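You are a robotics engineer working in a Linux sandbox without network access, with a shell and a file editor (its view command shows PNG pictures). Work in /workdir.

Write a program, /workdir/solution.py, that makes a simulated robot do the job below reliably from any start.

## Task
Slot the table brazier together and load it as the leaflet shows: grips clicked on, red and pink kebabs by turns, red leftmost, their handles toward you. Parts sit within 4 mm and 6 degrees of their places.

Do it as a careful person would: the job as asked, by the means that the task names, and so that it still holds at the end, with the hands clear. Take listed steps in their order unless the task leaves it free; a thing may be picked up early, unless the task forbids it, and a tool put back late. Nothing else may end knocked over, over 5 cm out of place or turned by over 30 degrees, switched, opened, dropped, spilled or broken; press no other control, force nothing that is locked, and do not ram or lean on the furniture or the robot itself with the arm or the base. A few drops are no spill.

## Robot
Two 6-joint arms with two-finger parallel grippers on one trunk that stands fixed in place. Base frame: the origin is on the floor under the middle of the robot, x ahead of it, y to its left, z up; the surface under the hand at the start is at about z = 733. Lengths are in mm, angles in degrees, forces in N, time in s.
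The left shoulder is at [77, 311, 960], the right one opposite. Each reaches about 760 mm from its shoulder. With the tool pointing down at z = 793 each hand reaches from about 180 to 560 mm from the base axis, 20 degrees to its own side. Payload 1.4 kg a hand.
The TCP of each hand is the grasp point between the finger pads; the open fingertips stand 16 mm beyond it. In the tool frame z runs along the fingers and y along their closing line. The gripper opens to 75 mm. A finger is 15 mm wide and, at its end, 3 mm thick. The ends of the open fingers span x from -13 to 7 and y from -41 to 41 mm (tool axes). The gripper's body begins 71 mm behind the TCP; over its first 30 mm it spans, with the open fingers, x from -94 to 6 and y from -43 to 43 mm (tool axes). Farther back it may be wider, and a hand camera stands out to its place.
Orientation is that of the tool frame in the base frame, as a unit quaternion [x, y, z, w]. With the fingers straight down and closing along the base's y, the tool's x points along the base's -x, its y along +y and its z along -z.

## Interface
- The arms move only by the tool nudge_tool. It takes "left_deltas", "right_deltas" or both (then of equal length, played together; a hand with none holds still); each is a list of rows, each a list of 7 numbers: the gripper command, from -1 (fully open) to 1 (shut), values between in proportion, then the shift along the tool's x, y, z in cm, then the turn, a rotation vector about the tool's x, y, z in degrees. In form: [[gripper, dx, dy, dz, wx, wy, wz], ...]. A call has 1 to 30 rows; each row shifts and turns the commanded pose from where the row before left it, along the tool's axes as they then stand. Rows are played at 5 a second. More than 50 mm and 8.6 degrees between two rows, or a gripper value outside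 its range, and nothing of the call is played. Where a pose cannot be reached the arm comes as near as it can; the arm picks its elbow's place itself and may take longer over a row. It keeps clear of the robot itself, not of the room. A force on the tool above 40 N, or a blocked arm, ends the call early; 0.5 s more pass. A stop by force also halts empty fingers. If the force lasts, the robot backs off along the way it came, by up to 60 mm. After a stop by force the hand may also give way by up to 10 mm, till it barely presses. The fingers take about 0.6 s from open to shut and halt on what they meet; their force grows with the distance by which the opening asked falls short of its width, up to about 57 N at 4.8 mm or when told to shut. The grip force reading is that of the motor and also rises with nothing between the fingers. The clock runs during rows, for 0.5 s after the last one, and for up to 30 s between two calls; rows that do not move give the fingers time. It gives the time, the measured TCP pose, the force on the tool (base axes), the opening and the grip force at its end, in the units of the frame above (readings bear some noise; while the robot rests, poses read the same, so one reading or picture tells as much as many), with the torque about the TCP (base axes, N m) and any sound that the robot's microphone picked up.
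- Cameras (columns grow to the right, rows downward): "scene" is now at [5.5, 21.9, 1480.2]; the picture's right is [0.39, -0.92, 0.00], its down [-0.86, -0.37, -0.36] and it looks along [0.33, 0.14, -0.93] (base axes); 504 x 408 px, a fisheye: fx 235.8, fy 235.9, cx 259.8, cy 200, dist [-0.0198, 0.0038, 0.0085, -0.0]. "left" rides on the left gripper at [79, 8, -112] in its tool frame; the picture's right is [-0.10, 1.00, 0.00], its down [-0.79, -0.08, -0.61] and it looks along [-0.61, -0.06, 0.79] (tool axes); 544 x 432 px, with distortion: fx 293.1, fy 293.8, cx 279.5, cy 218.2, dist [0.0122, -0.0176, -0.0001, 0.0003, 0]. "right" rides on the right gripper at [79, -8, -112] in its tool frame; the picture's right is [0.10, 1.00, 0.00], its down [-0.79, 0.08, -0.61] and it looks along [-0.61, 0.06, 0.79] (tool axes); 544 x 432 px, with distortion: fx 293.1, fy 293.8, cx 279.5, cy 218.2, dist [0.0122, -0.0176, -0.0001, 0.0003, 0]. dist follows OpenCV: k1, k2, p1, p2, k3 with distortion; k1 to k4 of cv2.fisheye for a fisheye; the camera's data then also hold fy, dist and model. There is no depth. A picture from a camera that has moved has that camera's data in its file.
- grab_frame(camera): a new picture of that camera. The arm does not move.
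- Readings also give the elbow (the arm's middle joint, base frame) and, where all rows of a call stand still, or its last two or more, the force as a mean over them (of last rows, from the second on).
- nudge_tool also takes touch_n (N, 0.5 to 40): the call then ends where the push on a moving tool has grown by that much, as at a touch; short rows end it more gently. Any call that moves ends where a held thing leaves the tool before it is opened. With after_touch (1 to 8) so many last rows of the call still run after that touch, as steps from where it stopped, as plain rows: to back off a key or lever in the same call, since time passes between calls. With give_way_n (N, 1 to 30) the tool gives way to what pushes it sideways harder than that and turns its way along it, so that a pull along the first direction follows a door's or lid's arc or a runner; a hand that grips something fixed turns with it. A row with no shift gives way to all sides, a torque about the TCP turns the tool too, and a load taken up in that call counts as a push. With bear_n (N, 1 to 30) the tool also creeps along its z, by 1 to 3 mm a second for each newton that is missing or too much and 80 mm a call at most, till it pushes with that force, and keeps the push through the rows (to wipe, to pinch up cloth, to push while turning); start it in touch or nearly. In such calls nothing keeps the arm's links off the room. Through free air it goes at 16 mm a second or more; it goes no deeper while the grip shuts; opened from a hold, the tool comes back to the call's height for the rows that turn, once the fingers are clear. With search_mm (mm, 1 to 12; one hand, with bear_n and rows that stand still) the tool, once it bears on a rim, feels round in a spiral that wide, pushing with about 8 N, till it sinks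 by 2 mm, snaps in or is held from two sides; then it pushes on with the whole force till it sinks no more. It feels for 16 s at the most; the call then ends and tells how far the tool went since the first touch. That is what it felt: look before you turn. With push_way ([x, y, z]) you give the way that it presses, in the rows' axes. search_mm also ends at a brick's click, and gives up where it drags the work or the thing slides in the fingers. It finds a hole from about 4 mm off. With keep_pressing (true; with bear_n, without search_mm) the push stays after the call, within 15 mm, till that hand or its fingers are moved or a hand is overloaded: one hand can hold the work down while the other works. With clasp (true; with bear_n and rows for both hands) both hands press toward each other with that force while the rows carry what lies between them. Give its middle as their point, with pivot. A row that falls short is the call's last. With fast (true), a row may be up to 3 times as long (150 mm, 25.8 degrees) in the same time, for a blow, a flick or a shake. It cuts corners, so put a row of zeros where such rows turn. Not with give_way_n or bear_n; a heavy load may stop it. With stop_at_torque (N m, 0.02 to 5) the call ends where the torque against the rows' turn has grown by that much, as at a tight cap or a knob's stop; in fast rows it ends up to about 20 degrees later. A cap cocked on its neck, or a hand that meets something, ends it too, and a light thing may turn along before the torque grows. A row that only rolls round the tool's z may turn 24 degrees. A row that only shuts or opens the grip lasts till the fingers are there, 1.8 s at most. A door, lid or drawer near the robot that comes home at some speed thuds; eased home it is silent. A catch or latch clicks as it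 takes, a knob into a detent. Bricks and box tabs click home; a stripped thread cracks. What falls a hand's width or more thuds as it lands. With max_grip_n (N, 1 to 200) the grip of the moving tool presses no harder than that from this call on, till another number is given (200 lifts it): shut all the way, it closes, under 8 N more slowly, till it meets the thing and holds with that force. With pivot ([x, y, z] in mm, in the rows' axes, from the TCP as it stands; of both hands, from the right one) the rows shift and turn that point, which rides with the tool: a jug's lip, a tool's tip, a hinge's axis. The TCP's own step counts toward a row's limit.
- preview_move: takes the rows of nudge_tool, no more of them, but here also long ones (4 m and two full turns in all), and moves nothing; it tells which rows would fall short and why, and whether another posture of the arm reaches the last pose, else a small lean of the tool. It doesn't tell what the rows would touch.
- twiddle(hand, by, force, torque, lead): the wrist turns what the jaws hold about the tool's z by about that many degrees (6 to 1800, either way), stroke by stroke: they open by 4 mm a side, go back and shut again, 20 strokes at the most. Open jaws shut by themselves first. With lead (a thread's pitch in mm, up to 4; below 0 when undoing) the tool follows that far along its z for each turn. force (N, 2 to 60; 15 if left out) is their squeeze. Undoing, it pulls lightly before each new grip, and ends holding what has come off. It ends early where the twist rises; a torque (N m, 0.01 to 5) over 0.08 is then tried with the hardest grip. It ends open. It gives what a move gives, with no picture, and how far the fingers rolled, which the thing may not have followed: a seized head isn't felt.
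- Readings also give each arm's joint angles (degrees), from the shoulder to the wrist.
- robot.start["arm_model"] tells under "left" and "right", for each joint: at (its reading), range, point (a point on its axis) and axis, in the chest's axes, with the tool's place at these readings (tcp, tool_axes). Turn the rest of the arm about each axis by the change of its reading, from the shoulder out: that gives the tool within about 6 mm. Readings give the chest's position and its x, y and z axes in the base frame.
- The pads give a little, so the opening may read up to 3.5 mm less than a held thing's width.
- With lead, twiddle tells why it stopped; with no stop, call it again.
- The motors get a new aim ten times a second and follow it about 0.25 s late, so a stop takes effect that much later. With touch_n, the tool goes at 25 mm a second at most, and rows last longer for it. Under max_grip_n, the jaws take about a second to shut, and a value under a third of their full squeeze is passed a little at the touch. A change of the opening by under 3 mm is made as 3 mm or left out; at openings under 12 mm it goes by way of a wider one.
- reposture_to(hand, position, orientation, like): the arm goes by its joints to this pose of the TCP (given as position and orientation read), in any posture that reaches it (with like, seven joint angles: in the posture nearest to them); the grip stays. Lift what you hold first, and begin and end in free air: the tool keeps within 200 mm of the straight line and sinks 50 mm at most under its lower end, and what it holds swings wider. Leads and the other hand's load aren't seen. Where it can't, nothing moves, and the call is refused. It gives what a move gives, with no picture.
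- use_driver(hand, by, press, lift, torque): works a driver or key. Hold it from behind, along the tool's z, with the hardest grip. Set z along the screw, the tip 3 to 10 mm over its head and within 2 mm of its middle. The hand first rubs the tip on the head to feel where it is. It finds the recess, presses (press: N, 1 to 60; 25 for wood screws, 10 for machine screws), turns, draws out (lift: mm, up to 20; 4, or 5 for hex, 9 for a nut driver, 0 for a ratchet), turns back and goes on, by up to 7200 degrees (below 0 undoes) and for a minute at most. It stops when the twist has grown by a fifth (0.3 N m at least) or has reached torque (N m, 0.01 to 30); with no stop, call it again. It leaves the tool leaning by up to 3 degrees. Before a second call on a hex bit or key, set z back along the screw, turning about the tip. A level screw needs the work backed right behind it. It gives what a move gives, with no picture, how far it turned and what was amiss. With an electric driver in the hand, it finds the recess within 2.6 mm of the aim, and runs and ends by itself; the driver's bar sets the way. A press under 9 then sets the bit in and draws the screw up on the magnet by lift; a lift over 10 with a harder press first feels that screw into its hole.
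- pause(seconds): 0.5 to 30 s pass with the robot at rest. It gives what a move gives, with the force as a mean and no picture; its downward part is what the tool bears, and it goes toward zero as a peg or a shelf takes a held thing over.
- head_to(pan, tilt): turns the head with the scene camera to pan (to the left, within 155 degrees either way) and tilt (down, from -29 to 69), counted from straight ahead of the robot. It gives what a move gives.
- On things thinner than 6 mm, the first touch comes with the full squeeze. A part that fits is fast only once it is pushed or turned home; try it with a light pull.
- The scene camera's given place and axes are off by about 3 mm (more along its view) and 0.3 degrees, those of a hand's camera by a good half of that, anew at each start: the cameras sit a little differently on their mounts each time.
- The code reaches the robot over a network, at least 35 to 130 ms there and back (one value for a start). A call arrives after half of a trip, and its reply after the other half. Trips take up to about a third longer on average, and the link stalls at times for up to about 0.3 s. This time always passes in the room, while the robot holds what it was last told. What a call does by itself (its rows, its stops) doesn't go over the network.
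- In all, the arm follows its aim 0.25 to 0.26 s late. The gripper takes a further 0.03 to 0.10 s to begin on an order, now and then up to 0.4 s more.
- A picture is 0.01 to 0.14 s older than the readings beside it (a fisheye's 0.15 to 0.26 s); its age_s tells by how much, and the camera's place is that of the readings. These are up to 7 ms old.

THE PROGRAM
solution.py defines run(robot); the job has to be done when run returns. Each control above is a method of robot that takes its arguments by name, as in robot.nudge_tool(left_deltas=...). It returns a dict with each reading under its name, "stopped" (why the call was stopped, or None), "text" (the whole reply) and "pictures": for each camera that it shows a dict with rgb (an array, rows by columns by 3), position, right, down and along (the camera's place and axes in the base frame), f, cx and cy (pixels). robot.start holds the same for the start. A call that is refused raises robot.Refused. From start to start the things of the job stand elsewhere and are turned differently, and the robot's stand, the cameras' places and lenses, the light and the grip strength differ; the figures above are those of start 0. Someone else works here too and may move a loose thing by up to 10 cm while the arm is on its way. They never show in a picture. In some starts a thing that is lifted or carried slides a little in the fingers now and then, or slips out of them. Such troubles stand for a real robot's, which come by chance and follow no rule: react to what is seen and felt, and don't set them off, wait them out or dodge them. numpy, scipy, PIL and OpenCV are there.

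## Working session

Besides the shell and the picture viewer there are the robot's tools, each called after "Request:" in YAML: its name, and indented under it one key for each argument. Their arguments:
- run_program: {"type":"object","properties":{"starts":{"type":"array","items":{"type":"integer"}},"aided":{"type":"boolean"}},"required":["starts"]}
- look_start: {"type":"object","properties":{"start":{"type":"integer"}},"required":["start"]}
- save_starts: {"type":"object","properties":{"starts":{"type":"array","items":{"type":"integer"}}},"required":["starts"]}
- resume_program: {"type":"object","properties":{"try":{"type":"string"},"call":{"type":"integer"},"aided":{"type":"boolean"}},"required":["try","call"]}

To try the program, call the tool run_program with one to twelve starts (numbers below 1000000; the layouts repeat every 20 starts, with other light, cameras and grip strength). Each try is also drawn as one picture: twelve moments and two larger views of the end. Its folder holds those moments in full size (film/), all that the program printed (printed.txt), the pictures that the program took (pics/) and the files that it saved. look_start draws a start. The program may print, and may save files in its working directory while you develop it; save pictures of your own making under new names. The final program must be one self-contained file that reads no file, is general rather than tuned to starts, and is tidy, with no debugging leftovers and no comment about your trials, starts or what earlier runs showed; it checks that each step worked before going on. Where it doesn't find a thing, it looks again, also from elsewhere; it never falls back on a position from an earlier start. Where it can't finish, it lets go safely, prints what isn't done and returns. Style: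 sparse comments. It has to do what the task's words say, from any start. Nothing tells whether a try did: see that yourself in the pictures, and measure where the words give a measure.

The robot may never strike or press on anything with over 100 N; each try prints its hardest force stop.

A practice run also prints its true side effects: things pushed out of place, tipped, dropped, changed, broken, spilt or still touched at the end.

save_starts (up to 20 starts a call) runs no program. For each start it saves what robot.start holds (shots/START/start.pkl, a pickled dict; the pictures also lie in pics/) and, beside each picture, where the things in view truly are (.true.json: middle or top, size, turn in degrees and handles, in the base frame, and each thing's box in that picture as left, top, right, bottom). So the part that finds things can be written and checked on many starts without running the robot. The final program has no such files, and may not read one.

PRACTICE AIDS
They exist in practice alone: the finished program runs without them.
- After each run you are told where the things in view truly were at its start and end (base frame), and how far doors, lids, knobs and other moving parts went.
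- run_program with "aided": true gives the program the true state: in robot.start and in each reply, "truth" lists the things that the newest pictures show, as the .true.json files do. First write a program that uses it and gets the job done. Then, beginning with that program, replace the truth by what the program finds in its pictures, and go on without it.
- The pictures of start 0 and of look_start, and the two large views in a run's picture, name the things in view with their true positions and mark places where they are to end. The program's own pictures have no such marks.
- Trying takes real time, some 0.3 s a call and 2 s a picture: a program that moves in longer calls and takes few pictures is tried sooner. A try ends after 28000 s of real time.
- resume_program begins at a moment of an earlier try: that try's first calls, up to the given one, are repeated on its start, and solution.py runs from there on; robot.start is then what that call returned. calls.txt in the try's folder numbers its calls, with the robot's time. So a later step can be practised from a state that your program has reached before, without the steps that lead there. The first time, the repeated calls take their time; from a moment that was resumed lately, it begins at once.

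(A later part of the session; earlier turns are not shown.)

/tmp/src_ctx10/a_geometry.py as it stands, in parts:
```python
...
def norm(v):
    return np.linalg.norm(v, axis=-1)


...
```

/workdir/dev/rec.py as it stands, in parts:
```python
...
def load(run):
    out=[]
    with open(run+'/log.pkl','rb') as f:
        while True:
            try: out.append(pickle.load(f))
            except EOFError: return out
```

```bash
cd /workdir; cat src/b_shapes.py | sed -n 90,248p; cat src/h_grasps.py
```

```text
    quarter = [(x - r + r * np.cos(t * DEG), y - r + r * np.sin(t * DEG)) for t in np.linspace(0, 90, n)]
    return mirrored([(a, -b) for a, b in quarter[::-1]] + quarter)


def circle(r, n, x=0.0, y=0.0, phase=0.0):
    t = (phase + np.arange(n) * 360 / n) * DEG
    return np.c_[x + r * np.cos(t), y + r * np.sin(t)]


FLOOR, END_X, SIDE_Y, LEDGE, TAB_TOP, SIDE_RISE, NOTCH = 9.0, 122.0, 65.0, 35.0, 125.0, 30.0, 67.0
NOTCHES = (-95, -57, -19, 19, 57, 95)


def base_shape():
    s = Shape()
    s.block((-148, 148), (-100.5, 100.5), (4, FLOOR), DARK)
    s.prism(rounded(150, 102.5, 10), (12, 17.3), DARK, ends=(1,), face=0)
    for a in (1, -1):
        s.block((-144, 144), sorted((a * 98.5, a * 102.5)), (5.5, 17.3), DARK)
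        s.block(sorted((a * 146, a * 150)), (-96, 96), (5.5, 17.3), DARK)
        for b in (1, -1):
            x0, x1 = a * END_X - 8, a * END_X + 8
            s.block((x0, x1), sorted((b * 70, b * 97)), (FLOOR, 29), ANY)
            for x, out in ((x0, -1), (x1, 1)):
                s.line((x, b * 70, 29), (x, b * 97, 29), ((out, 0, 0), UP), ANY, (25, 4))
            s.line((x0, b * 97, 29), (x1, b * 97, 29), ((0, b, 0), UP), ANY, (25, 4))
    s.slack = 1.3
    s.prism(rounded(150, 102.5, 10), (10, 15), DARK, ends=(0,))
    return s.finish(20)


def end_plate_shape():
    s = Shape()
    s.prism(mirrored([(90, 0), (90, 91), (86, 95), (70, 95), (67, 92), (67, 60), (63, 60), (63, 92), (60, 95),
                      (15, 95), (15, 121), (11, TAB_TOP)]), (-1.5, 1.5), DARK, UPRIGHT)
    for xs, zs in [((-90, 90), (0, 60)), ((-63, 63), (60, 95)), ((67, 90), (60, 95)), ((-90, -67), (60, 95)),
                   ((-15, 15), (95, TAB_TOP))]:
        s.block(xs, (-1.5, 1.5), zs, DARK)
    s.block((-45, 45), (-16, 16), (LEDGE - 4, LEDGE), DARK, edges=True)
    return s.finish()


def side_plate_shape():
    s = Shape()
    half = [(117, 0), (120, 3), (120, 30), (124, 30), (124, 3), (127, 0), (140, 0), (140, 71), (136, 75)]
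    for x in NOTCHES[:2:-1]:
        half += [(x + 9, 75), (x + 6, NOTCH), (x - 6, NOTCH), (x - 9, 75)]
    s.prism(mirrored(half), (-1.5, 1.5), ANY, UPRIGHT)
    for x in range(-90, 91, 30):
        s.prism(circle(4.5, 8, x, 28)[::-1], (-1.5, 1.5), ANY, UPRIGHT)
    for xs, zs in [((-120, 120), (0, 30)), ((124, 140), (0, 30)), ((-140, -124), (0, 30)), ((-140, 140), (30, NOTCH))]:
        s.block(xs, (-1.5, 1.5), zs, ANY)
    for a, b in zip((-148,) + NOTCHES, NOTCHES + (148,)):
        s.block((a + 8, b - 8), (-1.5, 1.5), (NOTCH, 75), ANY)
    return s.finish()


def grate_shape():
    s = Shape()
    s.prism(mirrored([(113.7, -58.4), (113.7, 58.4)]), (0, 3), DARK, face=7)
    bars = np.linspace(-55.3, 55.3, 9)
    for y in bars:
        s.block((-114, 114), (y - 3, y + 3), (0, 3), DARK)
    for x in (-110, 0, 110):
        s.block((x - 3.7, x + 3.7), (-58.4, 58.4), (0, 3), DARK)
    for a in (1, -1):
        x0, x1 = sorted((a * 3.5, a * 106.2))
        for y0, y1 in zip(bars[:-1] + 3, bars[1:] - 3):
            s.prism([(x0, y0), (x0, y1), (x1, y1), (x1, y0)], (0, 3), DARK, face=7)
        for y in (-22.5, 22.5):
            s.block(sorted((a * 36, a * 97)), (y - 3, y + 3), (3, 12), DARK)
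    s.block((-2.2, 2.2), (-13.5, 13.5), (3, 31.5), DARK, edges=True)
    return s.finish(20)


def briquette_shape():
    s = Shape()
    s.prism(circle(18, 6), (-43, 43), DARK, LENGTHWISE, solid=True)
    return s.finish()


def grip_shape():
    s = Shape()
    s.prism(mirrored([(29.6, 0.4), (29.6, 25.6)]), (-6.1, 6.1), BROWN, UPRIGHT, solid=True)
    return s.finish(8)


def kebab_shape(meat, radius):
    s = Shape()
    s.slack = 0.55
    s.prism(rounded(7.3, 6.1, 2.5, 3), (-159.3, -96), BROWN, LENGTHWISE, solid=True, face=0, creases=False)
    for xs in ((-96, -48), (48, 89.5)):
        s.block(xs, (-4.6, 4.6), (-1, 1), ANY, edges=True)
    s.slack = 1.3
    s.prism(circle(radius, 10), (-52, 52), meat, LENGTHWISE, solid=True, ends=(), face=0, creases=False)
    return s.finish()


def tray_shape():
    s = Shape()
    s.block((-142, 142), (-149, 149), (0, 4), WHITE)
    s.slack = 1.2
    s.prism(rounded(144, 151, 14), (3, 10), WHITE, face=0)
    for a in (1, -1):
        s.block((-138, 138), sorted((a * 147, a * 151)), (0, 11), WHITE)
        s.block(sorted((a * 140, a * 144)), (-145, 145), (0, 11), WHITE)
    return s.finish(30)


RACK_PITCH, RACK_FLOOR = 55.0, 6.0


def rack_shape():
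    s = Shape()
    for x in (-40, 40):
        s.block((x - 9, x + 9), (-28, 3 * RACK_PITCH + 28), (0, RACK_FLOOR), ANY)
        for k in range(4):
            s.block((x - 9, x + 9), (k * RACK_PITCH - 11, k * RACK_PITCH + 11), (RACK_FLOOR, 22), ANY)
    return s.finish(30)


def leaflet_shape():
    s = Shape()
    s.prism(mirrored([(210, 0), (210, 306)]), (-5, 0), WHITE, turn("x", 59), solid=True, ends=(1,))
    s.solid([(x, y, z) for x in (-210, 210) for y, z in ((5, 0), (160, 0), (160, 250))], WHITE)
    return s.finish(60)


SHAPES = dict(base=base_shape(), end_plate=end_plate_shape(), side_plate=side_plate_shape(), grate=grate_shape(),
              briquette=briquette_shape(), grip=grip_shape(), red_kebab=kebab_shape(RED, 14.4),
              pink_kebab=kebab_shape(PINK, 11.9), tray=tray_shape(), rack=rack_shape(), leaflet=leaflet_shape())

# Corners of the finger on the +y side, with its pad at y = 0.
FINGER_OUTER = np.array([[6.4, 2.2, 16], [6.2, 6.9, -9.7], [7.3, 18.5, -41.5], [7.8, 22.1, -51.7]])
FINGER_BACK = np.array([[-5.2, 0, 15.8], [-17.6, 0, 1.6], [-33.4, 1.2, -14.5]])


@functools.lru_cache(maxsize=200)
def hand_shape(hand, opening):
    s = Shape()
    for a in (1, -1):
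        def moved(points):
            return (np.array(points, float) + (0, opening / 2, 0)) * (1, a, 1)
        s.solid(moved([(x, y, z) for z, thick, back in ((16, 3, -5.5), (-10, 6.5, -33))
                       for x in (6.5, back) for y in (0, thick)]), DARK)
        s.solid(moved([(x, y, z) for z, thick, back in ((-10, 6.5, -33), (-53, 23, -80))
                       for x in (6.5, back) for y in (0, thick)]), DARK)
        s.solid(moved(list(itertools.product((-94, 6.5), (-35 if a == SIDE[hand] else 2, 23), (-70, -53)))), DARK)
        for p, q in zip(FINGER_OUTER, FINGER_OUTER[1:]):
            s.line(*moved([p, q]), ((1, 0, 0), (0, a, 0.2)), DARK)
        for p, q in zip(FINGER_BACK, FINGER_BACK[1:]):
            s.line(*moved([p, q]), ((0, -a, 0), (-0.7, 0, 0.7)), DARK)
    s.block((-94, 10), (-43, 43), (-82, -68), DARK)
    s.block((-94, -73), (-20, 20), (-103, -82), DARK)
    s.solid([(x, y, z) for x, y in circle(31, 8, -44) for z in (-195, -82)], DARK)
    s.body = len(s.solids)
    s.block((73, 99), (8 * SIDE[hand] - 13, 8 * SIDE[hand] + 13), (-132, -106), DARK)
    s.block((-15, 73), (-8, 8), (-145, -125), DARK)
    return s.finish(10)
from g_looking import *  # DEV


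# ---------------------------------------------------------------- grasps

X_AXIS, Y_AXIS = np.eye(3)[:2]
GRASP = np.dtype([("pose", float, (4, 4)), ("held", float, (4, 4)), ("style", "U5")] + [
    (field, float) for field in ("cost", "give", "run", "push", "lift", "width", "opening", "force")])
TIP_GAP = 1.5


def span(limit, step):
    return np.arange(-limit, limit + 1, step)


def grasp(pose, held, style, cost, width, opening, give=0.0, run=12.0, push=0.0, lift=40.0, force=200):
    """The tool comes along its z for `run`, to `pose` on the thing and `push` beyond; once lifted, it is at `held`."""
    return tuple(map(locals().get, GRASP.names))


def pinches(points, closing, leans, bite, width, opening, cost=0.0, style="flat", at=np.eye(4), **more):
    """Tool poses on a thing. The fingertips reach `bite` past a point, or up to `give` less where the table is in
    the way, and lean from the thing's upright about the closing line."""
    rows = []
    for (k, point), y, lean in itertools.product(enumerate(points), (closing, -closing), leans):
        T = at @ frame(np.cross(UP, y), y, -UP, point) @ turn("y", lean) @ shift(z=bite - 16)
        rows.append(grasp(T, T, style, cost + 0.5 * (k > 0), width, opening, **more))
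    return rows


def ledge_pinches():
    """Pinches on the ledge of a fallen end plate. Taken askew, the plate turns square to the pads as it lifts."""
    rows = []
    for face, sign, skew, lean in itertools.product((1, -1), (1, -1), span(35, 5), span(45, 15)):
        y, z = sign * UP, -face * Y_AXIS
        square = frame(np.cross(y, z), y, z, (0, face * 9.5, LEDGE - 2))
        T = square @ turn("x", skew) @ turn("y", lean)
        width = 4 * np.cos(skew * DEG) + 12.5 * abs(np.sin(skew * DEG))
        opening = 2 * round(max(width + 9, 19) / 2)
        tips = np.array(list(itertools.product((-5.5, 6.5), (-opening / 2 - 3, opening / 2 + 3), (16,))))
        depth = ((face * carry(T, tips)[:, 1]).min() - 2) / -(face * T[1, 2])
        push = (opening - width) / 2 * abs(np.tan(skew * DEG)) + 2
        held = square @ turn("y", lean) @ shift(z=-10 - abs(skew) / 10)
        cost = 2 + (skew / 18) ** 2 + (lean / 40) ** 2
        rows.append(grasp(T @ shift(z=depth), held, "skew", cost, 4, opening, push=push, lift=75))
    return rows


def rims(*places):
    return [shift(x, 0, z) @ turn("y", angle) for x, z, angle in places]


FEET = rims((0, 0, 180), (60, 0, 180), (-60, 0, 180))
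END_RIMS = rims((90, 15, 90), (-90, 15, -90), (0, TAB_TOP, 0), (46, 95, 0), (-46, 95, 0), (79, 95, 0), (-79, 95, 0))
TEETH = rims(*[(x, 75, 0) for x in span(76, 38)])


def rim_pinches(places):
    """Pinches on the raised rims of a fallen plate, askew like those on a ledge."""
    rows = []
    for rim, skew in itertools.product(places, (22, 29, 36, 43, -22, -29, -36, -43)):
        for square, *_ in pinches([(0, 0, 0)], Y_AXIS, span(40, 20), 14, 3, 20, at=rim):
            T = square @ shift(z=9) @ turn("x", skew) @ shift(z=-9)
            cost = 2.5 + (skew / 20) ** 2 + (skew / 40) ** 20 + abs(rim[0, 3]) / 60
            rows.append(grasp(T, square, "skew", cost, 3, 20, run=28, lift=110))
    return rows


FOOT_PINCHES = [row for rim in FEET for row in pinches([(0, 0, 0)], Y_AXIS, span(40, 20), 24, 3, 24, 1, at=rim)]
GRASPS = dict(
    base=pinches([(x, y, 14) for x in (0, 60, -60) for y in (101, -101)], Y_AXIS, span(20, 10), 3, 3, 22)
    + pinches([(x, 0, 14) for x in (148.5, -148.5)], X_AXIS, span(20, 10), 3, 3, 22),
    end_plate=pinches([(0, 0, 96), (35, 0, 80), (-35, 0, 80)], Y_AXIS, span(50, 10), 8, 3, 24)
    + pinches([(0, 0, 110)], X_AXIS, span(40, 10), 8, 30, 46, 1.5, "edge")
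    + FOOT_PINCHES + ledge_pinches() + rim_pinches(FEET + END_RIMS),
    side_plate=pinches([(0, 0, 55), (38, 0, 55), (-38, 0, 55)], Y_AXIS, span(54, 9), 10, 3, 22)
    + FOOT_PINCHES + rim_pinches(FEET + TEETH),
    grate=pinches([(0, 0, 19)], X_AXIS, span(32, 8), 11, 5.5, 28),
    briquette=[row for opening, cost in ((60, 0), (48, 0.8)) for row in pinches(
        [(0, 0, 0), (22, 0, 0), (-22, 0, 0)], Y_AXIS, span(60, 10), 11, 36, opening, cost, "edge", give=7, force=20)]
    + [row for roll, width in ((0, 36), (30, 31), (-30, 31)) for row in pinches(
        [(x, 0, 0) for x in (0, 15, -15, 30, -30)], Y_AXIS, span(40, 20), 1, width, width + 10, 3, "edge",
        turn("x", roll), force=20)],
    grip=pinches([(0, 0, 16)], Y_AXIS, span(40, 10), 11, 13, 30, give=4)
    + [row for at in turn("x", [90, -90]) for row in
       pinches([(0, 0, 0)], X_AXIS, span(30, 10), 6, 60, 75, 0, "ends", shift(z=10) @ at, give=5)
       + pinches([(0, 0, 0)], Y_AXIS, span(15, 15), 6, 26, 42, 0, "width", shift(z=13) @ at, give=5)]
    + pinches([(0, 0, 0)], X_AXIS, span(40, 10), 8, 60, 75, 2, "ends", shift(z=6) @ turn("x", 180)),
    red_kebab=pinches([(-112, 0, 0), (-125, 0, 0)], Y_AXIS, span(48, 8), 11, 16.5, 32, give=4, force=22)
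    + [row for bite, cost in ((9, 4), (1, 5)) for row in pinches(
        [(-20, 0, 0), (-41, 0, 0)], Y_AXIS, span(48, 12), bite, 28, 40, cost, "edge", force=6)],
    # Mince dents under any grip that could hold the skewer level by its handle.
    pink_kebab=[row for roll, bite, cost in ((0, 11, 0), (0, 6, 1.2), (10, 6, 2), (-10, 6, 2), (0, 1, 5))
                for row in pinches([(-20, 0, 0), (-41, 0, 0)], Y_AXIS, span(48, 8), bite, 23, 32, cost, "edge",
                                   turn("x", roll), give=max(bite - 5, 0), force=4)])


@functools.lru_cache
def sound_grasps(kind):
    def sound(g):
        hand, own = hand_shape("left", g.opening), carry(inv(g.pose @ shift(z=g.push)), SHAPES[kind].skin)
        body = inside(hand, own[own[:, 2] < -67]).min(initial=9)
        return body > 1 and inside(SHAPES[kind], carry(g.pose, hand.skin)).min() > 0.2

    choices = np.array(GRASPS[kind], GRASP).view(np.recarray)
    return choices[list(map(sound, choices))]


def grasps(kind):
    """The grasps in which the open hand keeps clear of the thing itself."""
    return sound_grasps(kind).copy()


def lowest(hand, tools, openings):
    """Height over the table of the open hand's lowest corner."""
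    out = np.zeros(len(tools))
    for size in set(openings):
        out[openings == size] = carry(tools[openings == size], hand_shape(hand, size).corners)[..., 2].min(-1)
    return out - TABLE


def grasps_at(hand, kind, T):
    """The grasps on a thing at T that its support leaves room for."""
    choices = grasps(kind)
    tools = T @ choices.pose
    height = carry(T, SHAPES[kind].corners)[:, 2].min() - TABLE
    support = height * (height > 2) * (choices.give > 0)
    back = np.maximum(support + TIP_GAP - lowest(hand, tools, choices.opening), 0) / np.maximum(-tools[:, 2, 2], 1e-3)
    choices.cost[(choices.style == "skew") & (T[2, 2] > 0.9)] = np.inf
    choices.cost += np.where((back <= choices.give) & (tools[:, 2, 2] < -0.3), 0.2 * back, np.inf)
    retreat = shift(z=-np.minimum(back, choices.give))
    choices.pose, choices.held = choices.pose @ retreat, choices.held @ retreat
    return choices


def grounded(shape, T):
    return shift(z=TABLE - carry(T, shape.corners)[..., 2].min(-1)) @ T


def settled(shape, T):
    """The pose that a thing left nearly upright on the table rocks into."""
    return grounded(shape, shift(*T[:3, 3]) @ turn("z", heading(T)) if T[2, 2] > 0.9 else T)


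def headroom(belief, name, T, tools):
    """The lift that brings the fingertips clear of the thing's top."""
    return carry(T, belief.shape(name).corners)[:, 2].max() - carry(tools, [(0, 0, 16)])[..., 0, 2] + 15


def tilt(tools):
    return np.arccos(np.clip(-tools[..., 2, 2], -1, 1)) / DEG


def awkwardness(belief, hand, tools, lifted, least=2.5):
    """Cost of working with the tool in these poses; infinite out of reach."""
    spare = np.minimum(belief.solve(hand, tools)[1], belief.solve(hand, lifted)[1])
    clear = body_room(carry(tools, [(86, 0, -119)]))[..., 0] > 9
    return np.where(clear & (spare > least), (tilt(tools) / 40) ** 2 + 8 / np.maximum(spare, 1), np.inf)


def rate(belief, hand, name, T, choices, rise=0.0, least=2.5, tightest=2.0):
    """Cost of each grasp while the thing is at T; infinite where it cannot be done."""
    tools = T @ choices.pose
    lifted = shift(z=np.maximum(headroom(belief, name, T, tools), np.maximum(choices.lift, rise))) @ tools
    cost = awkwardness(belief, hand, tools @ shift(z=choices.push), lifted @ shift(z=choices.push), least)
    possible = np.isfinite(cost + choices.cost) & (lowest(hand, tools, choices.opening) > 0)
    cost[~possible] = np.inf
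    ignore = [name, OTHER[hand]] + ["tray"] * ("kebab" in name)
    for size in set(choices.opening[possible]):
        k = np.flatnonzero((choices.opening == size) & possible)
        poses = np.array([tools[k], lifted[k], tools[k] @ shift(z=-choices.run[k])])
        room = clearance(belief, hand, poses, size, ignore, {}, 12, 12).min(0)
        cost[k] += np.where(room > tightest, 0.2 * (12 - room), np.inf)
    return cost


def straddles(belief, names, tools, openings):
    """Whether a rim of one of the named things would come between the fingertips."""
    tips = np.column_stack(grid((-5.5, 6.5), np.linspace(-0.55, 0.55, 25), 16))
    tips = np.einsum("nij,npj->npi", tools[:, :3, :3], tips * (1 + np.outer(openings - 1, Y_AXIS))[:, None])
    return distance_to(belief, names, tips + tools[:, None, :3, 3] + 2 * UP, 5).min(1) < 0


def burden(belief, name, others):
    """Cost for other things that lie in the way of lifting this one."""
    lifted = carry(shift(z=np.arange(8, 60, 2.5)) @ belief.pose(name), belief.shape(name).skin)
    return min((distance_to(belief, set(others) - {name}, lifted, 5) < 0).sum() / 4, 20)


def taking_costs(giver, hold, local, choices, costs):
    """Adds to the costs of the other hand's grasps for nearness to a hand that holds the thing at `local`."""
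    costs = np.array(costs)
    for size in set(choices.opening[np.isfinite(costs)]):
        k = np.flatnonzero((choices.opening == size) & np.isfinite(costs))
        tools = local @ choices.pose[k] @ shift(z=[[0], [-25], [-50]])
        points = carry(tools, hand_shape(OTHER[giver], size).skin)
        apart = np.min([inside(hand_shape(giver, w), points).min((0, 2)) for w in (hold.width, hold.opening)], 0)
        costs[k] += np.where(apart > 7.5, 30 / np.maximum(apart, 1), np.inf)
    return costs
```

```bash
cd /workdir/dev; cat rec.py; python3 - <<'EOF'
from rec import load
import numpy as np
L=list(load('/workdir/runs/056_start214'))
print(len(L))
n,name,kw,reply=L[-1]
for t in reply['truth']: print(t)
EOF
```

```text
import pickle,copy,os,time
class Recorder:
    "wraps the robot; logs calls and replies"
    def __init__(s,robot):
        s.r=robot; s.start=robot.start; s.Refused=robot.Refused; s.n=0; s.npic=0; s.f=open('log.pkl','ab'); s.truth=robot.start.get('truth')
        s.dump('start',{},robot.start)
    def dump(s,name,kw,r):
        r=dict(r); r['pictures']={c:{k:v for k,v in p.items() if k!='rgb'} for c,p in (r.get('pictures') or {}).items()}
        pickle.dump((s.n,name,kw,r),s.f); s.f.flush()
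    def __getattr__(s,name):
        f=getattr(s.r,name)
        def g(**kw):
            s.n+=1; r=f(**kw); s.dump(name,kw,r)
            if r.get('truth') is not None: s.truth=r['truth']
            return r
        return g
def load(run):
    out=[]
    with open(run+'/log.pkl','rb') as f:
        while True:
            try: out.append(pickle.load(f))
            except EOFError: return out
24
{'name': 'brazier base', 'centre': [498.0, 83.0, 747.0], 'size': [300.0, 205.0, 29.0], 'yaw': -76.0, 'tilt': 0, 'foot_top_z': [733.0, 762.0]}
{'name': 'brazier end plate', 'centre': [469.0, 201.0, 803.0], 'size': [180.0, 32.0, 125.0], 'yaw': 14.0, 'tilt': 0, 'foot_top_z': [741.0, 866.0]}
{'name': 'notched side plate', 'centre': [435.0, 68.0, 808.0], 'size': [280.0, 3.0, 75.0], 'yaw': 104.0, 'tilt': 0, 'foot_top_z': [771.0, 846.0]}
{'name': 'brazier end plate', 'centre': [527.0, -35.0, 803.0], 'size': [180.0, 32.0, 125.0], 'yaw': -166.0, 'tilt': 0, 'foot_top_z': [741.0, 866.0]}
{'name': 'notched side plate', 'centre': [561.0, 98.0, 808.0], 'size': [280.0, 3.0, 75.0], 'yaw': 104.0, 'tilt': 0, 'foot_top_z': [771.0, 846.0]}
{'name': 'coal grate', 'centre': [500.0, 84.0, 791.0], 'size': [229.0, 118.0, 32.0], 'yaw': -76.0, 'tilt': 0, 'foot_top_z': [775.0, 807.0]}
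{'name': 'charcoal briquette', 'centre': [514.0, 15.0, 795.0], 'size': [86.0, 36.0, 31.0], 'yaw': 103.0, 'tilt': 0, 'foot_top_z': [779.0, 810.0]}
{'name': 'charcoal briquette', 'centre': [481.0, 148.0, 795.0], 'size': [86.0, 36.0, 31.0], 'yaw': -76.0, 'tilt': 0, 'foot_top_z': [779.0, 810.0]}
{'name': 'lamb cube kebab', 'centre': [459.0, 94.0, 839.0], 'size': [28.0, 250.0, 28.0], 'yaw': -76.0, 'tilt': 0, 'foot_top_z': [825.0, 853.0]}
{'name': 'minced kebab', 'centre': [451.0, 133.0, 843.0], 'size': [28.0, 250.0, 28.0], 'yaw': -26.0, 'tilt': 90, 'foot_top_z': [829.0, 857.0]}
{'name': 'lamb cube kebab', 'centre': [441.0, 166.0, 839.0], 'size': [28.0, 250.0, 28.0], 'yaw': -76.0, 'tilt': 0, 'foot_top_z': [825.0, 853.0]}
{'name': 'minced kebab', 'centre': [488.0, -383.0, 751.0], 'size': [28.0, 250.0, 28.0], 'yaw': -92.0, 'tilt': 0, 'foot_top_z': [737.0, 765.0]}
{'name': 'lamb cube kebab', 'centre': [478.0, 19.0, 839.0], 'size': [28.0, 250.0, 28.0], 'yaw': -77.0, 'tilt': 0, 'foot_top_z': [825.0, 853.0]}
{'name': 'minced kebab', 'centre': [491.0, -289.0, 751.0], 'size': [28.0, 250.0, 28.0], 'yaw': -92.0, 'tilt': 0, 'foot_top_z': [737.0, 765.0]}
{'name': 'wooden carrying grip', 'centre': [527.0, -35.0, 863.0], 'size': [60.0, 13.0, 26.0], 'yaw': -166.0, 'tilt': 0, 'foot_top_z': [850.0, 876.0]}
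{'name': 'wooden carrying grip', 'centre': [469.0, 201.0, 863.0], 'size': [60.0, 13.0, 26.0], 'yaw': 13.0, 'tilt': 0, 'foot_top_z': [850.0, 876.0]}
```

```bash
cd /workdir/dev; python3 - <<'EOF'
from rec import load
import numpy as np
L=list(load('/workdir/runs/056_start214'))
for n,name,kw,reply in L:
    if reply.get('truth'):
        for t in reply['truth']:
            if 'minced' in t['name'] and t['centre'][1]>-250:
                print(n,name,kw,t)
EOF
ls /workdir/runs/056_start214/pics /workdir/runs/056_start214/film
```

```text
0 start {} {'name': 'minced kebab', 'centre': [289.0, -139.0, 746.0], 'size': [28.0, 250.0, 28.0], 'yaw': -68.0, 'tilt': 90, 'foot_top_z': [733.0, 760.0]}
426 nudge_tool {'right_deltas': [[0.8933333333333333, 1.1040546278430214, 0.5284993107659517, -0.28131664524879624, 0.41800680614414637, -0.03668976812295454, 3.960292138503685], [0.8933333333333333, 2.075435653403406, 0.752360033514222, -0.1855163317464985, 0.2145467964444019, 0.040641335401734834, 6.748419957076095], [0.8933333333333333, 2.0516585985484257, 0.6455775147446247, -0.1754486193792218, 0.22387059485156274, 0.044075213293056005, 6.747942573643443], [0.8933333333333333, 2.022397268309203, 0.541849243547125, -0.16517560597740158, 0.23419078973951207, 0.046564239313835624, 6.747405872854847], [0.8933333333333333, 1.987929173144204, 0.44145494304125354, -0.15469475335262362, 0.24542977618206394, 0.048010827675779306, 6.746821409973802], [0.8933333333333333, 1.9485439543264136, 0.34465065763815234, -0.14400395386268203, 0.25750226300932605, 0.0483232089033404, 6.746196858439848], [0.8933333333333333, 1.905212680243787, 0.25330520955514546, -0.13325365900691397, 0.26649834631582525, 0.04927687408956354, 6.745438410645938], [0.8933333333333333, 1.8685699942147096, 0.18854553213361103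, -0.12464088349798885, 0.22388801726635194, 0.07828799220727425, 6.744039140574959], [0.8933333333333333, 1.8161623270212601, 0.1041802094974571, -0.11243717860356811, 0.23735405794658215, 0.0743792828737263, 6.743573490033266], [0.8933333333333333, 1.76014365894102, 0.02425179155379169, -0.10003426227608543, 0.2510350083826314, 0.0692057294090053, 6.743083069364794], [0.8933333333333333, 1.7008461908768198, -0.051107484758347255, -0.08743603084420784, 0.26483147367129856, 0.06273356587936771, 6.742567869733322], [0.8933333333333333, 1.6386043902386604, -0.12178953388767583, -0.07464704976478061, 0.2786410876723003, 0.05493617518177812, 6.742027882022048], [0.8933333333333333, 1.5737532340119338, -0.18771014181266424, -0.061672565712876805, 0.2923589998884501, 0.04579430847799735, 6.741463096832618], [0.8933333333333333, 1.5066380068948162, -0.24881002825408133, -0.04851884906076975, 0.3058807982835869, 0.03529650383446354, 6.740925682840601], [0.8933333333333333, 1.4375675332208417, -0.30504963720468936, -0.03519170223958099, 0.31909399200595884, 0.023438146184178173, 6.740320587657735], [0.8933333333333333, 1.3668774411353994, -0.35641353808162535, -0.021698887624847885, 0.3318908597249909, 0.010223393675862611, 6.739684945054771], [0.8933333333333333, 1.2948896190250907, -0.40290780619968136, -0.00804849232677043, 0.34416199703799294, -0.004335955880387564, 6.73902446864337], [0.8933333333333333, 1.2219172763342614, -0.44455906229097764, 0.005750742656960029, 0.35579787602628105, -0.020220169451415963, 6.738339147683343], [0.8933333333333333, 1.148264931485892, -0.4814136252858077, 0.019689378908469737, 0.36668964392634434, -0.03740152762092111, 6.737628971149518], [0.8933333333333333, 1.0742271770987146, -0.513536466879242, 0.033757287648302284, 0.3767296695317264,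 -0.05584434394195663, 6.736893927731123], [0.8933333333333333, 1.0000875482239053, -0.5410100883845302, 0.047943659616237255, 0.38581208927105193, -0.07550502010998285, 6.736134005831211], [0.8933333333333333, 0.9261232715938775, -0.5639365893473439, 0.06223744519371621, 0.3938358428583933, -0.09633280700029676, 6.735391378151441], [0.8933333333333333, 0.8525847977247338, -0.5824264412100775, 0.07662627375503916, 0.4006974373021501, -0.1182682105729229, 6.73461690580287], [0.8933333333333333, 0.7797142688118299, -0.5966050946550923, 0.09109696903932446, 0.4062979830054925, -0.14124396639396583, 6.733785915736984], [0.8933333333333333, 0.7077465713338427, -0.606615054637905, 0.10563640707792957, 0.4105458851899675, -0.16518649566834226, 6.732930002901257], [0.8933333333333333, 0.6368968931033578, -0.6126075664082408, 0.12023062136811405, 0.4133521304164739, -0.19001471396205863, 6.732049154327683], [0.8933333333333333, 0.22656296706985588, -0.2537587098213891, 0.052480358797629384, 0.16569753252333444, -0.08314033419538103, 2.692489577192124], [0.8933333333333333, 1.1368683772161604e-14, -2.842170943040401e-15, 0.0, 0.0, 0.0, 0.0]]} {'name': 'minced kebab', 'centre': [289.0, -139.0, 746.0], 'size': [28.0, 250.0, 28.0], 'yaw': -68.0, 'tilt': 90, 'foot_top_z': [733.0, 760.0]}
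427 nudge_tool {'left_deltas': [[0.1466666666666666, 0.0, 0.0, 0.0, 0.0, 0.0, 0.0]], 'max_grip_n': 200} {'name': 'minced kebab', 'centre': [289.0, -139.0, 746.0], 'size': [28.0, 250.0, 28.0], 'yaw': -68.0, 'tilt': 90, 'foot_top_z': [733.0, 760.0]}
428 nudge_tool {'left_deltas': [[0.1466666666666666, -1.2763403819825159, -1.073927209220227, 0.012635539684868037, 1.2797062777678587, -0.4114576197553876, 3.238768220985626], [0.1466666666666666, -1.9653688265174312, -2.0439623003682956, -0.011784691707634921, 1.633806727740499, -0.49515680844398136, 6.3541751926192305], [0.1466666666666666, -1.965663758505025, -2.2437734022177027, 0.16329263424165674, 1.6902908184010472, -0.42071549245382495, 6.344863731566312], [0.1466666666666666, -1.956506963687275, -2.4412661576041472, 0.3448610238059473, 1.7474782570127163, -0.3474919268492941, 6.333556454830546], [0.1466666666666666, -1.9380904275620083, -2.6359079342376024, 0.5319261596368279, 1.8055618612016682, -0.27556812753820037, 6.321046218081259], [0.1466666666666666, -1.9101419824443384, -2.826466531267937, 0.7233410655733451, 1.8642261510731901, -0.2049333823376315, 6.306309607017217], [0.1466666666666666, -1.873094690879077, -3.012791505444051, 0.9181165399166389, 1.923822058086935, -0.13567044998762867, 6.290640082662814], [0.1466666666666666, -1.8266762095434161, -3.1934904823958874, 1.1149229436300858, 1.983879691838798, -0.06777766862689186, 6.27257446238748], [0.1466666666666666, -1.7715138540228623, -3.3688067392407053, 1.3128558167156712, 2.0448936505518795, -0.0013152184085874555, 6.253792038865338], [0.1466666666666666, -1.6813810955272857, -3.4715602175663975, 1.4832667133574888, 2.0686977379434244, 0.061995920858517115, 6.123070587861691], [0.1466666666666666, -1.5614024206005297, -3.489167137538667, 1.6109546254972544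, 2.0501778252247904, 0.11773180652703001, 5.8798455904648], [0.1466666666666666, -1.4414965110806408, -3.4826371953104514, 1.7157666074710847, 2.024617237899442, 0.16568598943238733, 5.634336163188294], [0.1466666666666666, -1.3307444726572613, -3.477844772399996, 1.8100315419976256, 2.0056830858174512, 0.20780527217934658, 5.423277679237996], [0.1466666666666666, -1.2282818303891418, -3.4775265686510552, 1.897106393886986, 1.9938952216485886, 0.2455444087670355, 5.244320036770669], [0.1466666666666666, -1.1287093740175806, -3.466892272071482, 1.9705684621621686, 1.9802496991306278, 0.2787113222639156, 5.071411531502571], [0.1466666666666666, -1.0335711941311274, -3.4518408814458725, 2.0339244022720893, 1.9674929681692903, 0.30814964761525526, 4.910782210572677], [0.1466666666666666, -0.9451455026882741, -3.4445395830980914, 2.0948794265083848, 1.9619268308568978, 0.33547862718782323, 4.77645774971096], [0.1466666666666666, -0.8603366355738786, -3.435599321194042, 2.1490101637106362, 1.95793914421476, 0.3603649068916806, 4.652836554369345], [0.1466666666666666, -0.7789233234734866, -3.425580734461242, 2.1971031077444536, 1.955540311273871, 0.38316130658068875, 4.539030072361628], [0.1466666666666666, -0.7006800200470252, -3.414928715561194, 2.2398348832712034, 1.9547276123782606, 0.40416781363885473, 4.434221240411931], [0.1466666666666666, -0.6253839600689958, -3.403993544957661, 2.2777845258253477, 1.9554888434155837, 0.4236396775353576, 4.337661343228837], [0.1466666666666666, -0.47955462166881946, -3.173624870554209, 2.394589865856551, 1.85734406738029, 0.41859016774899627, 4.031915302607887], [0.1466666666666666, 1.40698542573723, 0.8258272659496854, 3.8804609676646806, -0.06758002170759227, 0.16414594899095222, -0.45038099269473325], [0.1466666666666666, 0.6385032419503546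, 0.3093049398421805, 1.4942842735313435, -0.035146914222358314, 0.0043378988378712825, -0.11509224934967557], [0.1466666666666666, 0.0, 7.105427357601002e-16, 0.0, 0.0, 0.0, 0.0]]} {'name': 'minced kebab', 'centre': [289.0, -139.0, 746.0], 'size': [28.0, 250.0, 28.0], 'yaw': -68.0, 'tilt': 90, 'foot_top_z': [733.0, 760.0]}
429 grab_frame {'camera': 'left'} {'name': 'minced kebab', 'centre': [289.0, -139.0, 746.0], 'size': [28.0, 250.0, 28.0], 'yaw': -68.0, 'tilt': 90, 'foot_top_z': [733.0, 760.0]}
430 nudge_tool {'left_deltas': [[0.1466666666666666, -0.1864449086599166, -0.14154828786086143, -0.24784509820262884, -0.47284312132699946, -0.4769228166834708, 0.43371334171162346], [0.1466666666666666, -1.1368683772161604e-14, 7.105427357601002e-16, 0.0, 0.0, 0.0, 0.0]]} {'name': 'minced kebab', 'centre': [289.0, -139.0, 746.0], 'size': [28.0, 250.0, 28.0], 'yaw': -68.0, 'tilt': 90, 'foot_top_z': [733.0, 760.0]}
431 nudge_tool {'left_deltas': [[0.1466666666666666, 0.5947227799928329, 0.21653758581233903, 1.2957609935360666, 0.05788453242618625, 0.5182656017229119, -0.09664019976360592], [0.1466666666666666, 0.318240659953608, 0.15876760312088933, 0.9620968097133074, 0.0034034879777959442, 0.058077808226849076, 0.05715806851451151], [0.1466666666666666, 0.0, -1.4210854715202005e-15, 0.0, 0.0, 0.0, 0.0]]} {'name': 'minced kebab', 'centre': [289.0, -139.0, 746.0], 'size': [28.0, 250.0, 28.0], 'yaw': -68.0, 'tilt': 90, 'foot_top_z': [733.0, 760.0]}
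432 nudge_tool {'left_deltas': [[0.1466666666666666, -0.06969349395969858, -0.011288007940659385, 0.5698395380494276, -0.005387782992298007, -0.10058246369306614, 0.06142494150019545], [0.1466666666666666, 0.049517853666861816, -0.014444232329686458, 0.6112228435603243, 0.01240423932517877, 0.05244888314544522, 0.019211000990134255], [0.1466666666666666, 0.0, 1.4210854715202005e-15, 0.0, 0.0, 0.0, 0.0]]} {'name': 'minced kebab', 'centre': [289.0, -139.0, 746.0], 'size': [28.0, 250.0, 28.0], 'yaw': -68.0, 'tilt': 90, 'foot_top_z': [733.0, 760.0]}
433 nudge_tool {'left_deltas': [[1.0, 0.0, 0.0, 0.0, 0.0, 0.0, 0.0]], 'max_grip_n': np.float64(4.0)} {'name': 'minced kebab', 'centre': [290.0, -139.0, 747.0], 'size': [28.0, 250.0, 28.0], 'yaw': -158.0, 'tilt': 86, 'foot_top_z': [732.0, 762.0]}
434 nudge_tool {'left_deltas': [[1.0, -0.36221738803556036, -0.14577547324071888, -0.7421333869122236, 0.10749268022971586, -0.29277565143514794, 0.09669952046217542], [1.0, -0.24260583497929247, -0.1166145909913702, -0.644407366622761, 0.04382574238440166, 0.013901916639753898, 0.1677372034523907], [1.0, -0.24402226695011678, -0.12640486760301145, -0.6415124215498736, 0.04787814373575169, 0.015991484825190812, 0.17823158288288865], [1.0, -0.24326033227127938, -0.13122187416126324, -0.6418292572003339, 0.04788466764903058, 0.01566975858051199, 0.11585538294085207], [1.0, -0.24485667712582426, -0.1388786032041338, -0.6412133647948736, 0.04774894920245704, 0.015583698236883966, 0.011913837709997733], [1.0, -0.2427933308558181, -0.1397758627236307, -0.6418399292646882, 0.0476066876370515, 0.015533588477655793, 0.011890467469847378], [1.0, -0.09377898297275351, -0.056818773645583326, -0.25777789256072764, 0.019015164845385193, 0.006192934931880309, 0.004738810047548588], [1.0, 0.0, 0.0, 0.0,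 0.0, 0.0, 0.0]]} {'name': 'minced kebab', 'centre': [289.0, -140.0, 780.0], 'size': [28.0, 250.0, 28.0], 'yaw': -156.0, 'tilt': 80, 'foot_top_z': [763.0, 797.0]}
435 grab_frame {'camera': 'left'} {'name': 'minced kebab', 'centre': [289.0, -140.0, 780.0], 'size': [28.0, 250.0, 28.0], 'yaw': -156.0, 'tilt': 80, 'foot_top_z': [763.0, 797.0]}
436 nudge_tool {'left_deltas': [[1.0, -0.10526740711019329, 0.7418739267721357, -1.151954833784862, -1.2039114937847222, -0.38138715850178345, -2.262373949578991], [1.0, -0.39356078332097016, 1.43171602782515, -2.3899598138728493, -1.9339461759847567, -1.1547871872425752, -3.434524837053432], [1.0, -0.37650800584862054, 1.462554961049827, -2.3737931966068118, -1.9348849109808466, -1.1889176141079656, -3.475063840931443], [1.0, -0.3615902554618856, 1.4947053405847825, -2.3558464103051735, -1.9371640907744918, -1.2247546235984965, -3.5173165164668365], [1.0, -0.348777010924573, 1.5280365748367872, -2.3361582444641273, -1.940781142631564, -1.2625153701145597, -3.5613878228729003], [1.0, -0.33802666900907075, 1.5624231179889436, -2.3147591983148574, -1.9457233420174003, -1.3024312890276644, -3.607381156216533], [1.0, -0.32928654003114843, 1.5977438143996865, -2.291671190379407, -1.9519655192906948, -1.344748975526581, -3.6553965663378345], [1.0, -0.20955159573110224, 1.7431051455123836, -1.9061732589373719, -2.1560817435639166, -0.9662454397682169, -3.9617898836647285], [1.0, 0.48690808420658416, 2.432569658752989, 0.5253059496379592, -3.481862517306058, 1.7486266019686747, -5.456194448480455], [1.0, 0.2785783512126727, 2.398651165017964, 0.31290050650852663, -3.4673200387919625, 1.3509690323722157, -5.4228136133033695], [1.0, 0.14119333653975447, 2.3982836244548706, 0.39412316765896094, -3.513705555233252, 1.2679683911293558, -5.412248920069715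], [1.0, 0.004826375426694085, 2.38917769094233, 0.47640232751826944, -3.5619446764186216, 1.1846218709001899, -5.39700920201104], [1.0, -0.12996387260709527, 2.3721880483173026, 0.5599836136417821, -3.6134453850845643, 1.1004311318831084, -5.378541718578181], [1.0, -0.26276944046603606, 2.3474138942135796, 0.6450734578760149, -3.668419852113155, 1.014378666418853, -5.356572332437543], [1.0, -0.39308831455396104, 2.3143093131258996, 0.7317102870545228, -3.725925889197835, 0.9251285289247296, -5.329356583798736], [1.0, -0.5206409825720585, 2.274338755822288, 0.8205149045209623, -3.7880570115293226, 0.8320731436185115, -5.299689455593282], [1.0, -0.26925681659686235, 0.8819378846113608, 0.3700997994744626, -1.5322369091394754, 0.3052073761116819, -2.109584447118287], [1.0, 0.0, -2.842170943040401e-15, 0.0, 0.0, 0.0, 0.0]]} {'name': 'minced kebab', 'centre': [451.0, 130.0, 883.0], 'size': [28.0, 250.0, 28.0], 'yaw': 122.0, 'tilt': 101, 'foot_top_z': [859.0, 907.0]}
437 grab_frame {'camera': 'left'} {'name': 'minced kebab', 'centre': [451.0, 130.0, 883.0], 'size': [28.0, 250.0, 28.0], 'yaw': 122.0, 'tilt': 101, 'foot_top_z': [859.0, 907.0]}
438 nudge_tool {'left_deltas': [[1.0, 0.14829290320279825, 0.18899924771091606, -0.39150520349329554, 0.572304039081783, 0.5192674336526194, 0.7153119296248338], [1.0, 0.0, 0.0, 0.0, 0.0, 0.0, 0.0]]} {'name': 'minced kebab', 'centre': [448.0, 131.0, 884.0], 'size': [28.0, 250.0, 28.0], 'yaw': 123.0, 'tilt': 101, 'foot_top_z': [859.0, 909.0]}
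439 nudge_tool {'right_deltas': [[0.8933333333333333, -1.3441285151100715, 0.9945812006139136, 0.5911683691677695, -1.4349155971575742, -1.2837013875785164, -2.2246156736982914], [0.8933333333333333, -2.438296047590302, 2.1412508768730674, 1.041554776430553, -3.031489393316485, -3.2240147887588204, -4.357161043694083], [0.8933333333333333, -2.208260516691394, 2.2853964193325114, 1.2108944214717667, -3.2720799503262357, -2.919844408372836, -4.346719433249582], [0.8933333333333333, -2.0043676390828185, 2.4106360643211246, 1.3442082116776306, -3.4955714304002306, -2.691031881337444, -4.320245126605633], [0.8933333333333333, -1.799804025328217, 2.5180049649577643, 1.4677380001249845, -3.704637878643254, -2.47239019153068, -4.276582952148271], [0.8933333333333333, -1.5963848959388658, 2.6093801539275883, 1.5810262130573507, -3.8999635686753114, -2.264827066689038, -4.2178305801233575], [0.8933333333333333, -1.3956860155819415, 2.6865831707613648, 1.6838442903940518, -4.082230730885806, -2.0690348123834066, -4.145937890737092], [0.8933333333333333, -1.1990699412228423, 2.7513550699619707, 1.7761569485248743, -4.252106037457522, -1.8855244294176674, -4.062713457228723], [0.8933333333333333, -1.007710691876048, 2.8053390967468164, 1.858090681258318, -4.4102311246224, -1.7146547316900698, -3.9698331717212665], [0.8933333333333333, -0.8223991456199088, 2.8490926880233887, 1.929301844287295, -4.555695233916736, -1.5561705432441422, -3.867594347139349], [0.8933333333333333, -0.6444009627767286, 2.8850660425420265, 1.9907657140201764, -4.690603536144118, -1.4108577069576622, -3.758909920586292], [0.8933333333333333, -0.47450994482159103, 2.9154678802409233, 2.0435407481034704, -4.816971283435611, -1.2790690672895364, -3.6461761156900794], [0.8933333333333333, -0.31307753253864806, 2.940567626187386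, 2.087611998060635, -4.933916707258369, -1.1602509708000261, -3.529412382607374], [0.8933333333333333, -0.16061481800361435, 2.960642509905516, 2.1230576065876963, -5.040613498155245, -1.0540362697187144, -3.408916171214088], [0.8933333333333333, -0.017677102155187186, 2.9769948620583864, 2.1507337585696464, -5.138034880479505, -0.9604595434039013, -3.286282205939222], [0.8933333333333333, 0.1154737321880134, 2.9922616055446163, 2.172503504535445, -5.2296422789572725, -0.8798215032415445, -3.164403685142653], [0.8933333333333333, 0.06565390803992842, 1.1785024140484595, 0.9067866078906661, -2.116728512871125, -0.33266828729831865, -1.2319522538663652], [0.8933333333333333, 1.1368683772161604e-14, 2.486899575160351e-15, 5.684341886080802e-15, 0.0, 0.0, 0.0]]} {'name': 'minced kebab', 'centre': [448.0, 131.0, 884.0], 'size': [28.0, 250.0, 28.0], 'yaw': 123.0, 'tilt': 101, 'foot_top_z': [860.0, 909.0]}
440 nudge_tool {'left_deltas': [[1.0, -0.033836684054449506, -0.15577762709920934, 0.5076100848520014, 0.15866714021560066, -0.2056913081580191, -0.05843222140638201], [1.0, 0.2345445688641462, -0.08236648593901066, 0.9447125658172241, -0.14846246589034232, 0.2615353805649966, 0.06660268411263101], [1.0, 0.1614876235108227, -0.07677355687384307, 0.7401207675500132, 0.015568583914840343, 0.02588057247011857, 0.0021720531088468384], [1.0, 0.15845216532408132, -0.07540956325406399, 0.7290214075997938, 0.024415316956854782, 0.013275342353303762, -0.001274445908406659], [1.0, 0.06763879534347553, -0.026856854922263553, 0.2909822145668045, 0.009775620793691526, 0.00532338159842762, -0.0005069028349107771], [1.0, 1.1368683772161604e-14, 2.842170943040401e-15, 0.0, 0.0, 0.0, 0.0]]} {'name': 'minced kebab', 'centre': [449.0, 131.0, 856.0], 'size': [28.0, 250.0, 28.0], 'yaw': 124.0, 'tilt':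 100, 'foot_top_z': [832.0, 881.0]}
441 grab_frame {'camera': 'left'} {'name': 'minced kebab', 'centre': [449.0, 131.0, 856.0], 'size': [28.0, 250.0, 28.0], 'yaw': 124.0, 'tilt': 100, 'foot_top_z': [832.0, 881.0]}
442 grab_frame {'camera': 'right'} {'name': 'minced kebab', 'centre': [449.0, 131.0, 856.0], 'size': [28.0, 250.0, 28.0], 'yaw': 124.0, 'tilt': 100, 'foot_top_z': [832.0, 881.0]}
443 nudge_tool {'left_deltas': [[1.0, -0.20345710287406293, 0.05053673436221402, -0.4704773105163895, -0.3613867656994645, -2.8318967770019077, -0.6551404894922488], [1.0, -0.01137061242729942, 0.028364134087976823, -0.1603064660529981, -0.21753489609041954, -2.164831090294907, -0.13190909753619756], [1.0, 0.0, 0.0, 0.0, 0.0, 0.0, 0.0]]} {'name': 'minced kebab', 'centre': [450.0, 134.0, 857.0], 'size': [28.0, 250.0, 28.0], 'yaw': 104.0, 'tilt': 101, 'foot_top_z': [841.0, 873.0]}
444 nudge_tool {'left_deltas': [[1.0, 0.14882522094868592, -0.03282841893712316, 0.3746422874082669, -0.13937982348074462, 0.16188983054910644, 0.10490069843214023], [1.0, 0.212721140315125, -0.060822846089905624, 0.565696780176097, -0.1238893872156957, 0.10342469661724167, 0.13239887070217843], [1.0, 0.1379954645832754, -0.06094004338194736, 0.4130455573190716, 0.0046075315484118955, -0.07500811976912969, 0.06888994125350431], [1.0, 0.13888262448176647, -0.060731189476518926, 0.41268926669227995, 0.00468721895037994, -0.07512976529933883, 0.06892647309375813], [1.0, 0.05714998973746788, -0.023226625114818947, 0.1646895336483908, 0.0018663629053995304, -0.030102444596559724, 0.027607748577938768], [1.0, 0.0, 0.0, -1.1368683772161604e-14, 0.0, 0.0, 0.0]]} {'name': 'minced kebab', 'centre': [450.0, 133.0, 843.0], 'size': [28.0, 250.0, 28.0], 'yaw': 103.0, 'tilt': 100, 'foot_top_z': [827.0, 859.0]}
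445 nudge_tool {'left_deltas': [[1.0, -0.050716869588313784, -0.06681714825599272, -0.11224845086230745, 0.1024687631310456, 0.11293153929453155, 0.017039863652115045], [1.0, -0.04972842922389873, -0.06635476985271964, -0.11264278324533734, 0.10240590534959622, 0.11299337031880059, 0.016959117497862712], [1.0, -0.04873586018595688, -0.06589332960523678, -0.11303022964385719, 0.10234314782525053, 0.11305502115513338, 0.01687820031196627]]} {'name': 'minced kebab', 'centre': [451.0, 132.0, 843.0], 'size': [28.0, 250.0, 28.0], 'yaw': 103.0, 'tilt': 100, 'foot_top_z': [827.0, 859.0]}
446 nudge_tool {'left_deltas': [[0.1466666666666666, 0.0, 0.0, 0.0, 0.0, 0.0, 0.0]], 'max_grip_n': np.float64(4.0)} {'name': 'minced kebab', 'centre': [451.0, 133.0, 843.0], 'size': [28.0, 250.0, 28.0], 'yaw': 96.0, 'tilt': 90, 'foot_top_z': [829.0, 857.0]}
447 nudge_tool {'left_deltas': [[0.1466666666666666, -0.16869278856859182, 0.048675360776425695, -0.5553793108030277, 0.03573081620140845, -0.1180541575414249, -0.02779953479345172], [0.1466666666666666, -0.2541439586498086, 0.07318632267209182, -0.7003790729671437, -0.05738773722920342, -0.0718887410450526, -0.05798707100571116], [0.1466666666666666, -0.25645489754761003, 0.07245794558731689, -0.6994957545633724, -0.05704803962081138, -0.07200186399424273, -0.0577972637451032], [0.1466666666666666, -0.25267428186306234, 0.07096290914358576, -0.7004966066906491, -0.0441452403591256, -0.0630013382120437, -0.05765911434265295], [0.1466666666666666, -0.09331043226235353, 0.02654110384959836, -0.2822074970161452, 0.0009290796385472327, -0.011764781064923756, -0.023045599306280192], [0.1466666666666666, 0.0, 0.0, 0.0, 0.0, 0.0, 0.0]]} {'name': 'minced kebab', 'centre': [451.0, 133.0, 843.0], 'size': [28.0, 250.0, 28.0], 'yaw': -26.0, 'tilt': 90, 'foot_top_z':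 [829.0, 857.0]}
448 grab_frame {'camera': 'right'} {'name': 'minced kebab', 'centre': [451.0, 133.0, 843.0], 'size': [28.0, 250.0, 28.0], 'yaw': -26.0, 'tilt': 90, 'foot_top_z': [829.0, 857.0]}
/workdir/runs/056_start214/film:
00_0s.png
01_31s.png
02_68s.png
03_108s.png
04_141s.png
05_178s.png
06_241s.png
07_304s.png
08_383s.png
09_476s.png
10_624s.png
11_760s.png

/workdir/runs/056_start214/pics:
471_right.json
471_right.png
476_left.json
476_left.png
482_left.json
482_left.png
484_left.json
484_left.png
488_left.json
488_left.png
489_right.json
489_right.png
495_right.json
495_right.png
```

```bash
cd /workdir/dev; cat > t72.py <<'EOF'
from rec import load
import numpy as np, glob, sys
from scipy.spatial.transform import Rotation as R
for run in sorted(glob.glob('/workdir/runs/05[45]_*')):
    try: L=load(run)
    except Exception as e: continue
    out=[]
    for i,(n,name,kw,reply) in enumerate(L):
        if name=='nudge_tool' and kw.get('max_grip_n')==4.0 and reply.get('truth'):
            hand='left' if 'left_deltas' in kw else 'right'
            if kw[hand+'_deltas'][0][0]<0.99 or len(kw[hand+'_deltas'])>1: continue
            def near(r):
                p=np.array(r[hand+'_position']); 
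                c=[t for t in r['truth'] if 'minced' in t['name']]
                if not c: return None
                return min(c,key=lambda t:np.linalg.norm(np.array(t['centre'])-p))
            r2=L[i+1][3]
            if not r2.get('truth') or hand+'_position' not in r2: continue
            y=R.from_quat(r2[hand+'_orientation']).as_matrix()[:,1]
            a,b=near(reply),near(r2)
            if a and b: out.append(f"roll {np.degrees(np.arcsin(y[2])):5.1f} tilt {a['tilt']}->{b['tilt']} (h {b['foot_top_z'][1]-b['foot_top_z'][0]:.0f}) w {reply[hand+'_grip_width']:.1f}->{r2[hand+'_grip_width']:.1f}")
    print(run[-12:],' | '.join(out))
EOF
python3 t72.py
```

```text
/054_start61 
/054_start63 
/054_start64 
/054_start69 
/054_start71 
/054_start72 
/054_start74 
/054_start88 
055_start210 roll   2.1 tilt 0->0 (h 28) w 23.9->23.9 | roll   1.4 tilt 0->0 (h 28) w 23.9->23.9 | roll   1.5 tilt 0->0 (h 29) w 23.9->23.9
055_start211 roll   0.6 tilt 0->1 (h 28) w 23.8->23.8 | roll  -0.8 tilt 0->0 (h 28) w 23.8->23.8 | roll   0.0 tilt 0->0 (h 28) w 24.2->24.0 | roll  -2.8 tilt 2->2 (h 29) w 23.4->23.4
055_start212 roll   2.3 tilt 0->0 (h 28) w 23.9->23.9 | roll   1.1 tilt 0->0 (h 28) w 22.6->22.3 | roll   0.1 tilt 0->0 (h 29) w 23.2->23.2
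055_start213 roll   2.0 tilt 0->0 (h 28) w 22.7->22.7 | roll   2.9 tilt 0->0 (h 29) w 22.2->22.2 | roll   2.4 tilt 0->0 (h 29) w 24.0->24.0
055_start214 roll  -0.5 tilt 0->1 (h 31) w 23.8->21.8 | roll  -2.1 tilt 0->0 (h 28) w 22.7->22.5 | roll  -2.9 tilt 89->89 (h 29) w 23.2->23.2 | roll  -1.3 tilt 0->0 (h 28) w 21.6->21.6 | roll  -3.1 tilt 0->0 (h 28) w 23.1->23.1
055_start215 roll   1.5 tilt 0->0 (h 28) w 23.2->23.2 | roll   1.4 tilt 0->0 (h 29) w 23.9->23.9 | roll   1.6 tilt 0->0 (h 28) w 23.9->23.9
055_start216 roll   1.1 tilt 0->0 (h 28) w 23.0->23.0 | roll   1.6 tilt 0->0 (h 28) w 23.8->23.8 | roll  -0.1 tilt 0->2 (h 35) w 23.6->23.6
055_start217 roll   0.9 tilt 0->0 (h 29) w 23.8->23.8 | roll   0.1 tilt 0->0 (h 29) w 23.0->23.0 | roll   0.3 tilt 0->0 (h 29) w 23.6->23.8
055_start218 roll   0.8 tilt 0->1 (h 30) w 24.0->24.0 | roll   1.3 tilt 0->0 (h 29) w 24.0->24.0 | roll   1.0 tilt 0->0 (h 29) w 23.2->23.2
055_start219 roll  -1.5 tilt 0->0 (h 27) w 23.7->23.7 | roll  -2.0 tilt 0->0 (h 29) w 23.7->23.7 | roll  -3.5 tilt 0->1 (h 33) w 23.7->23.7
```

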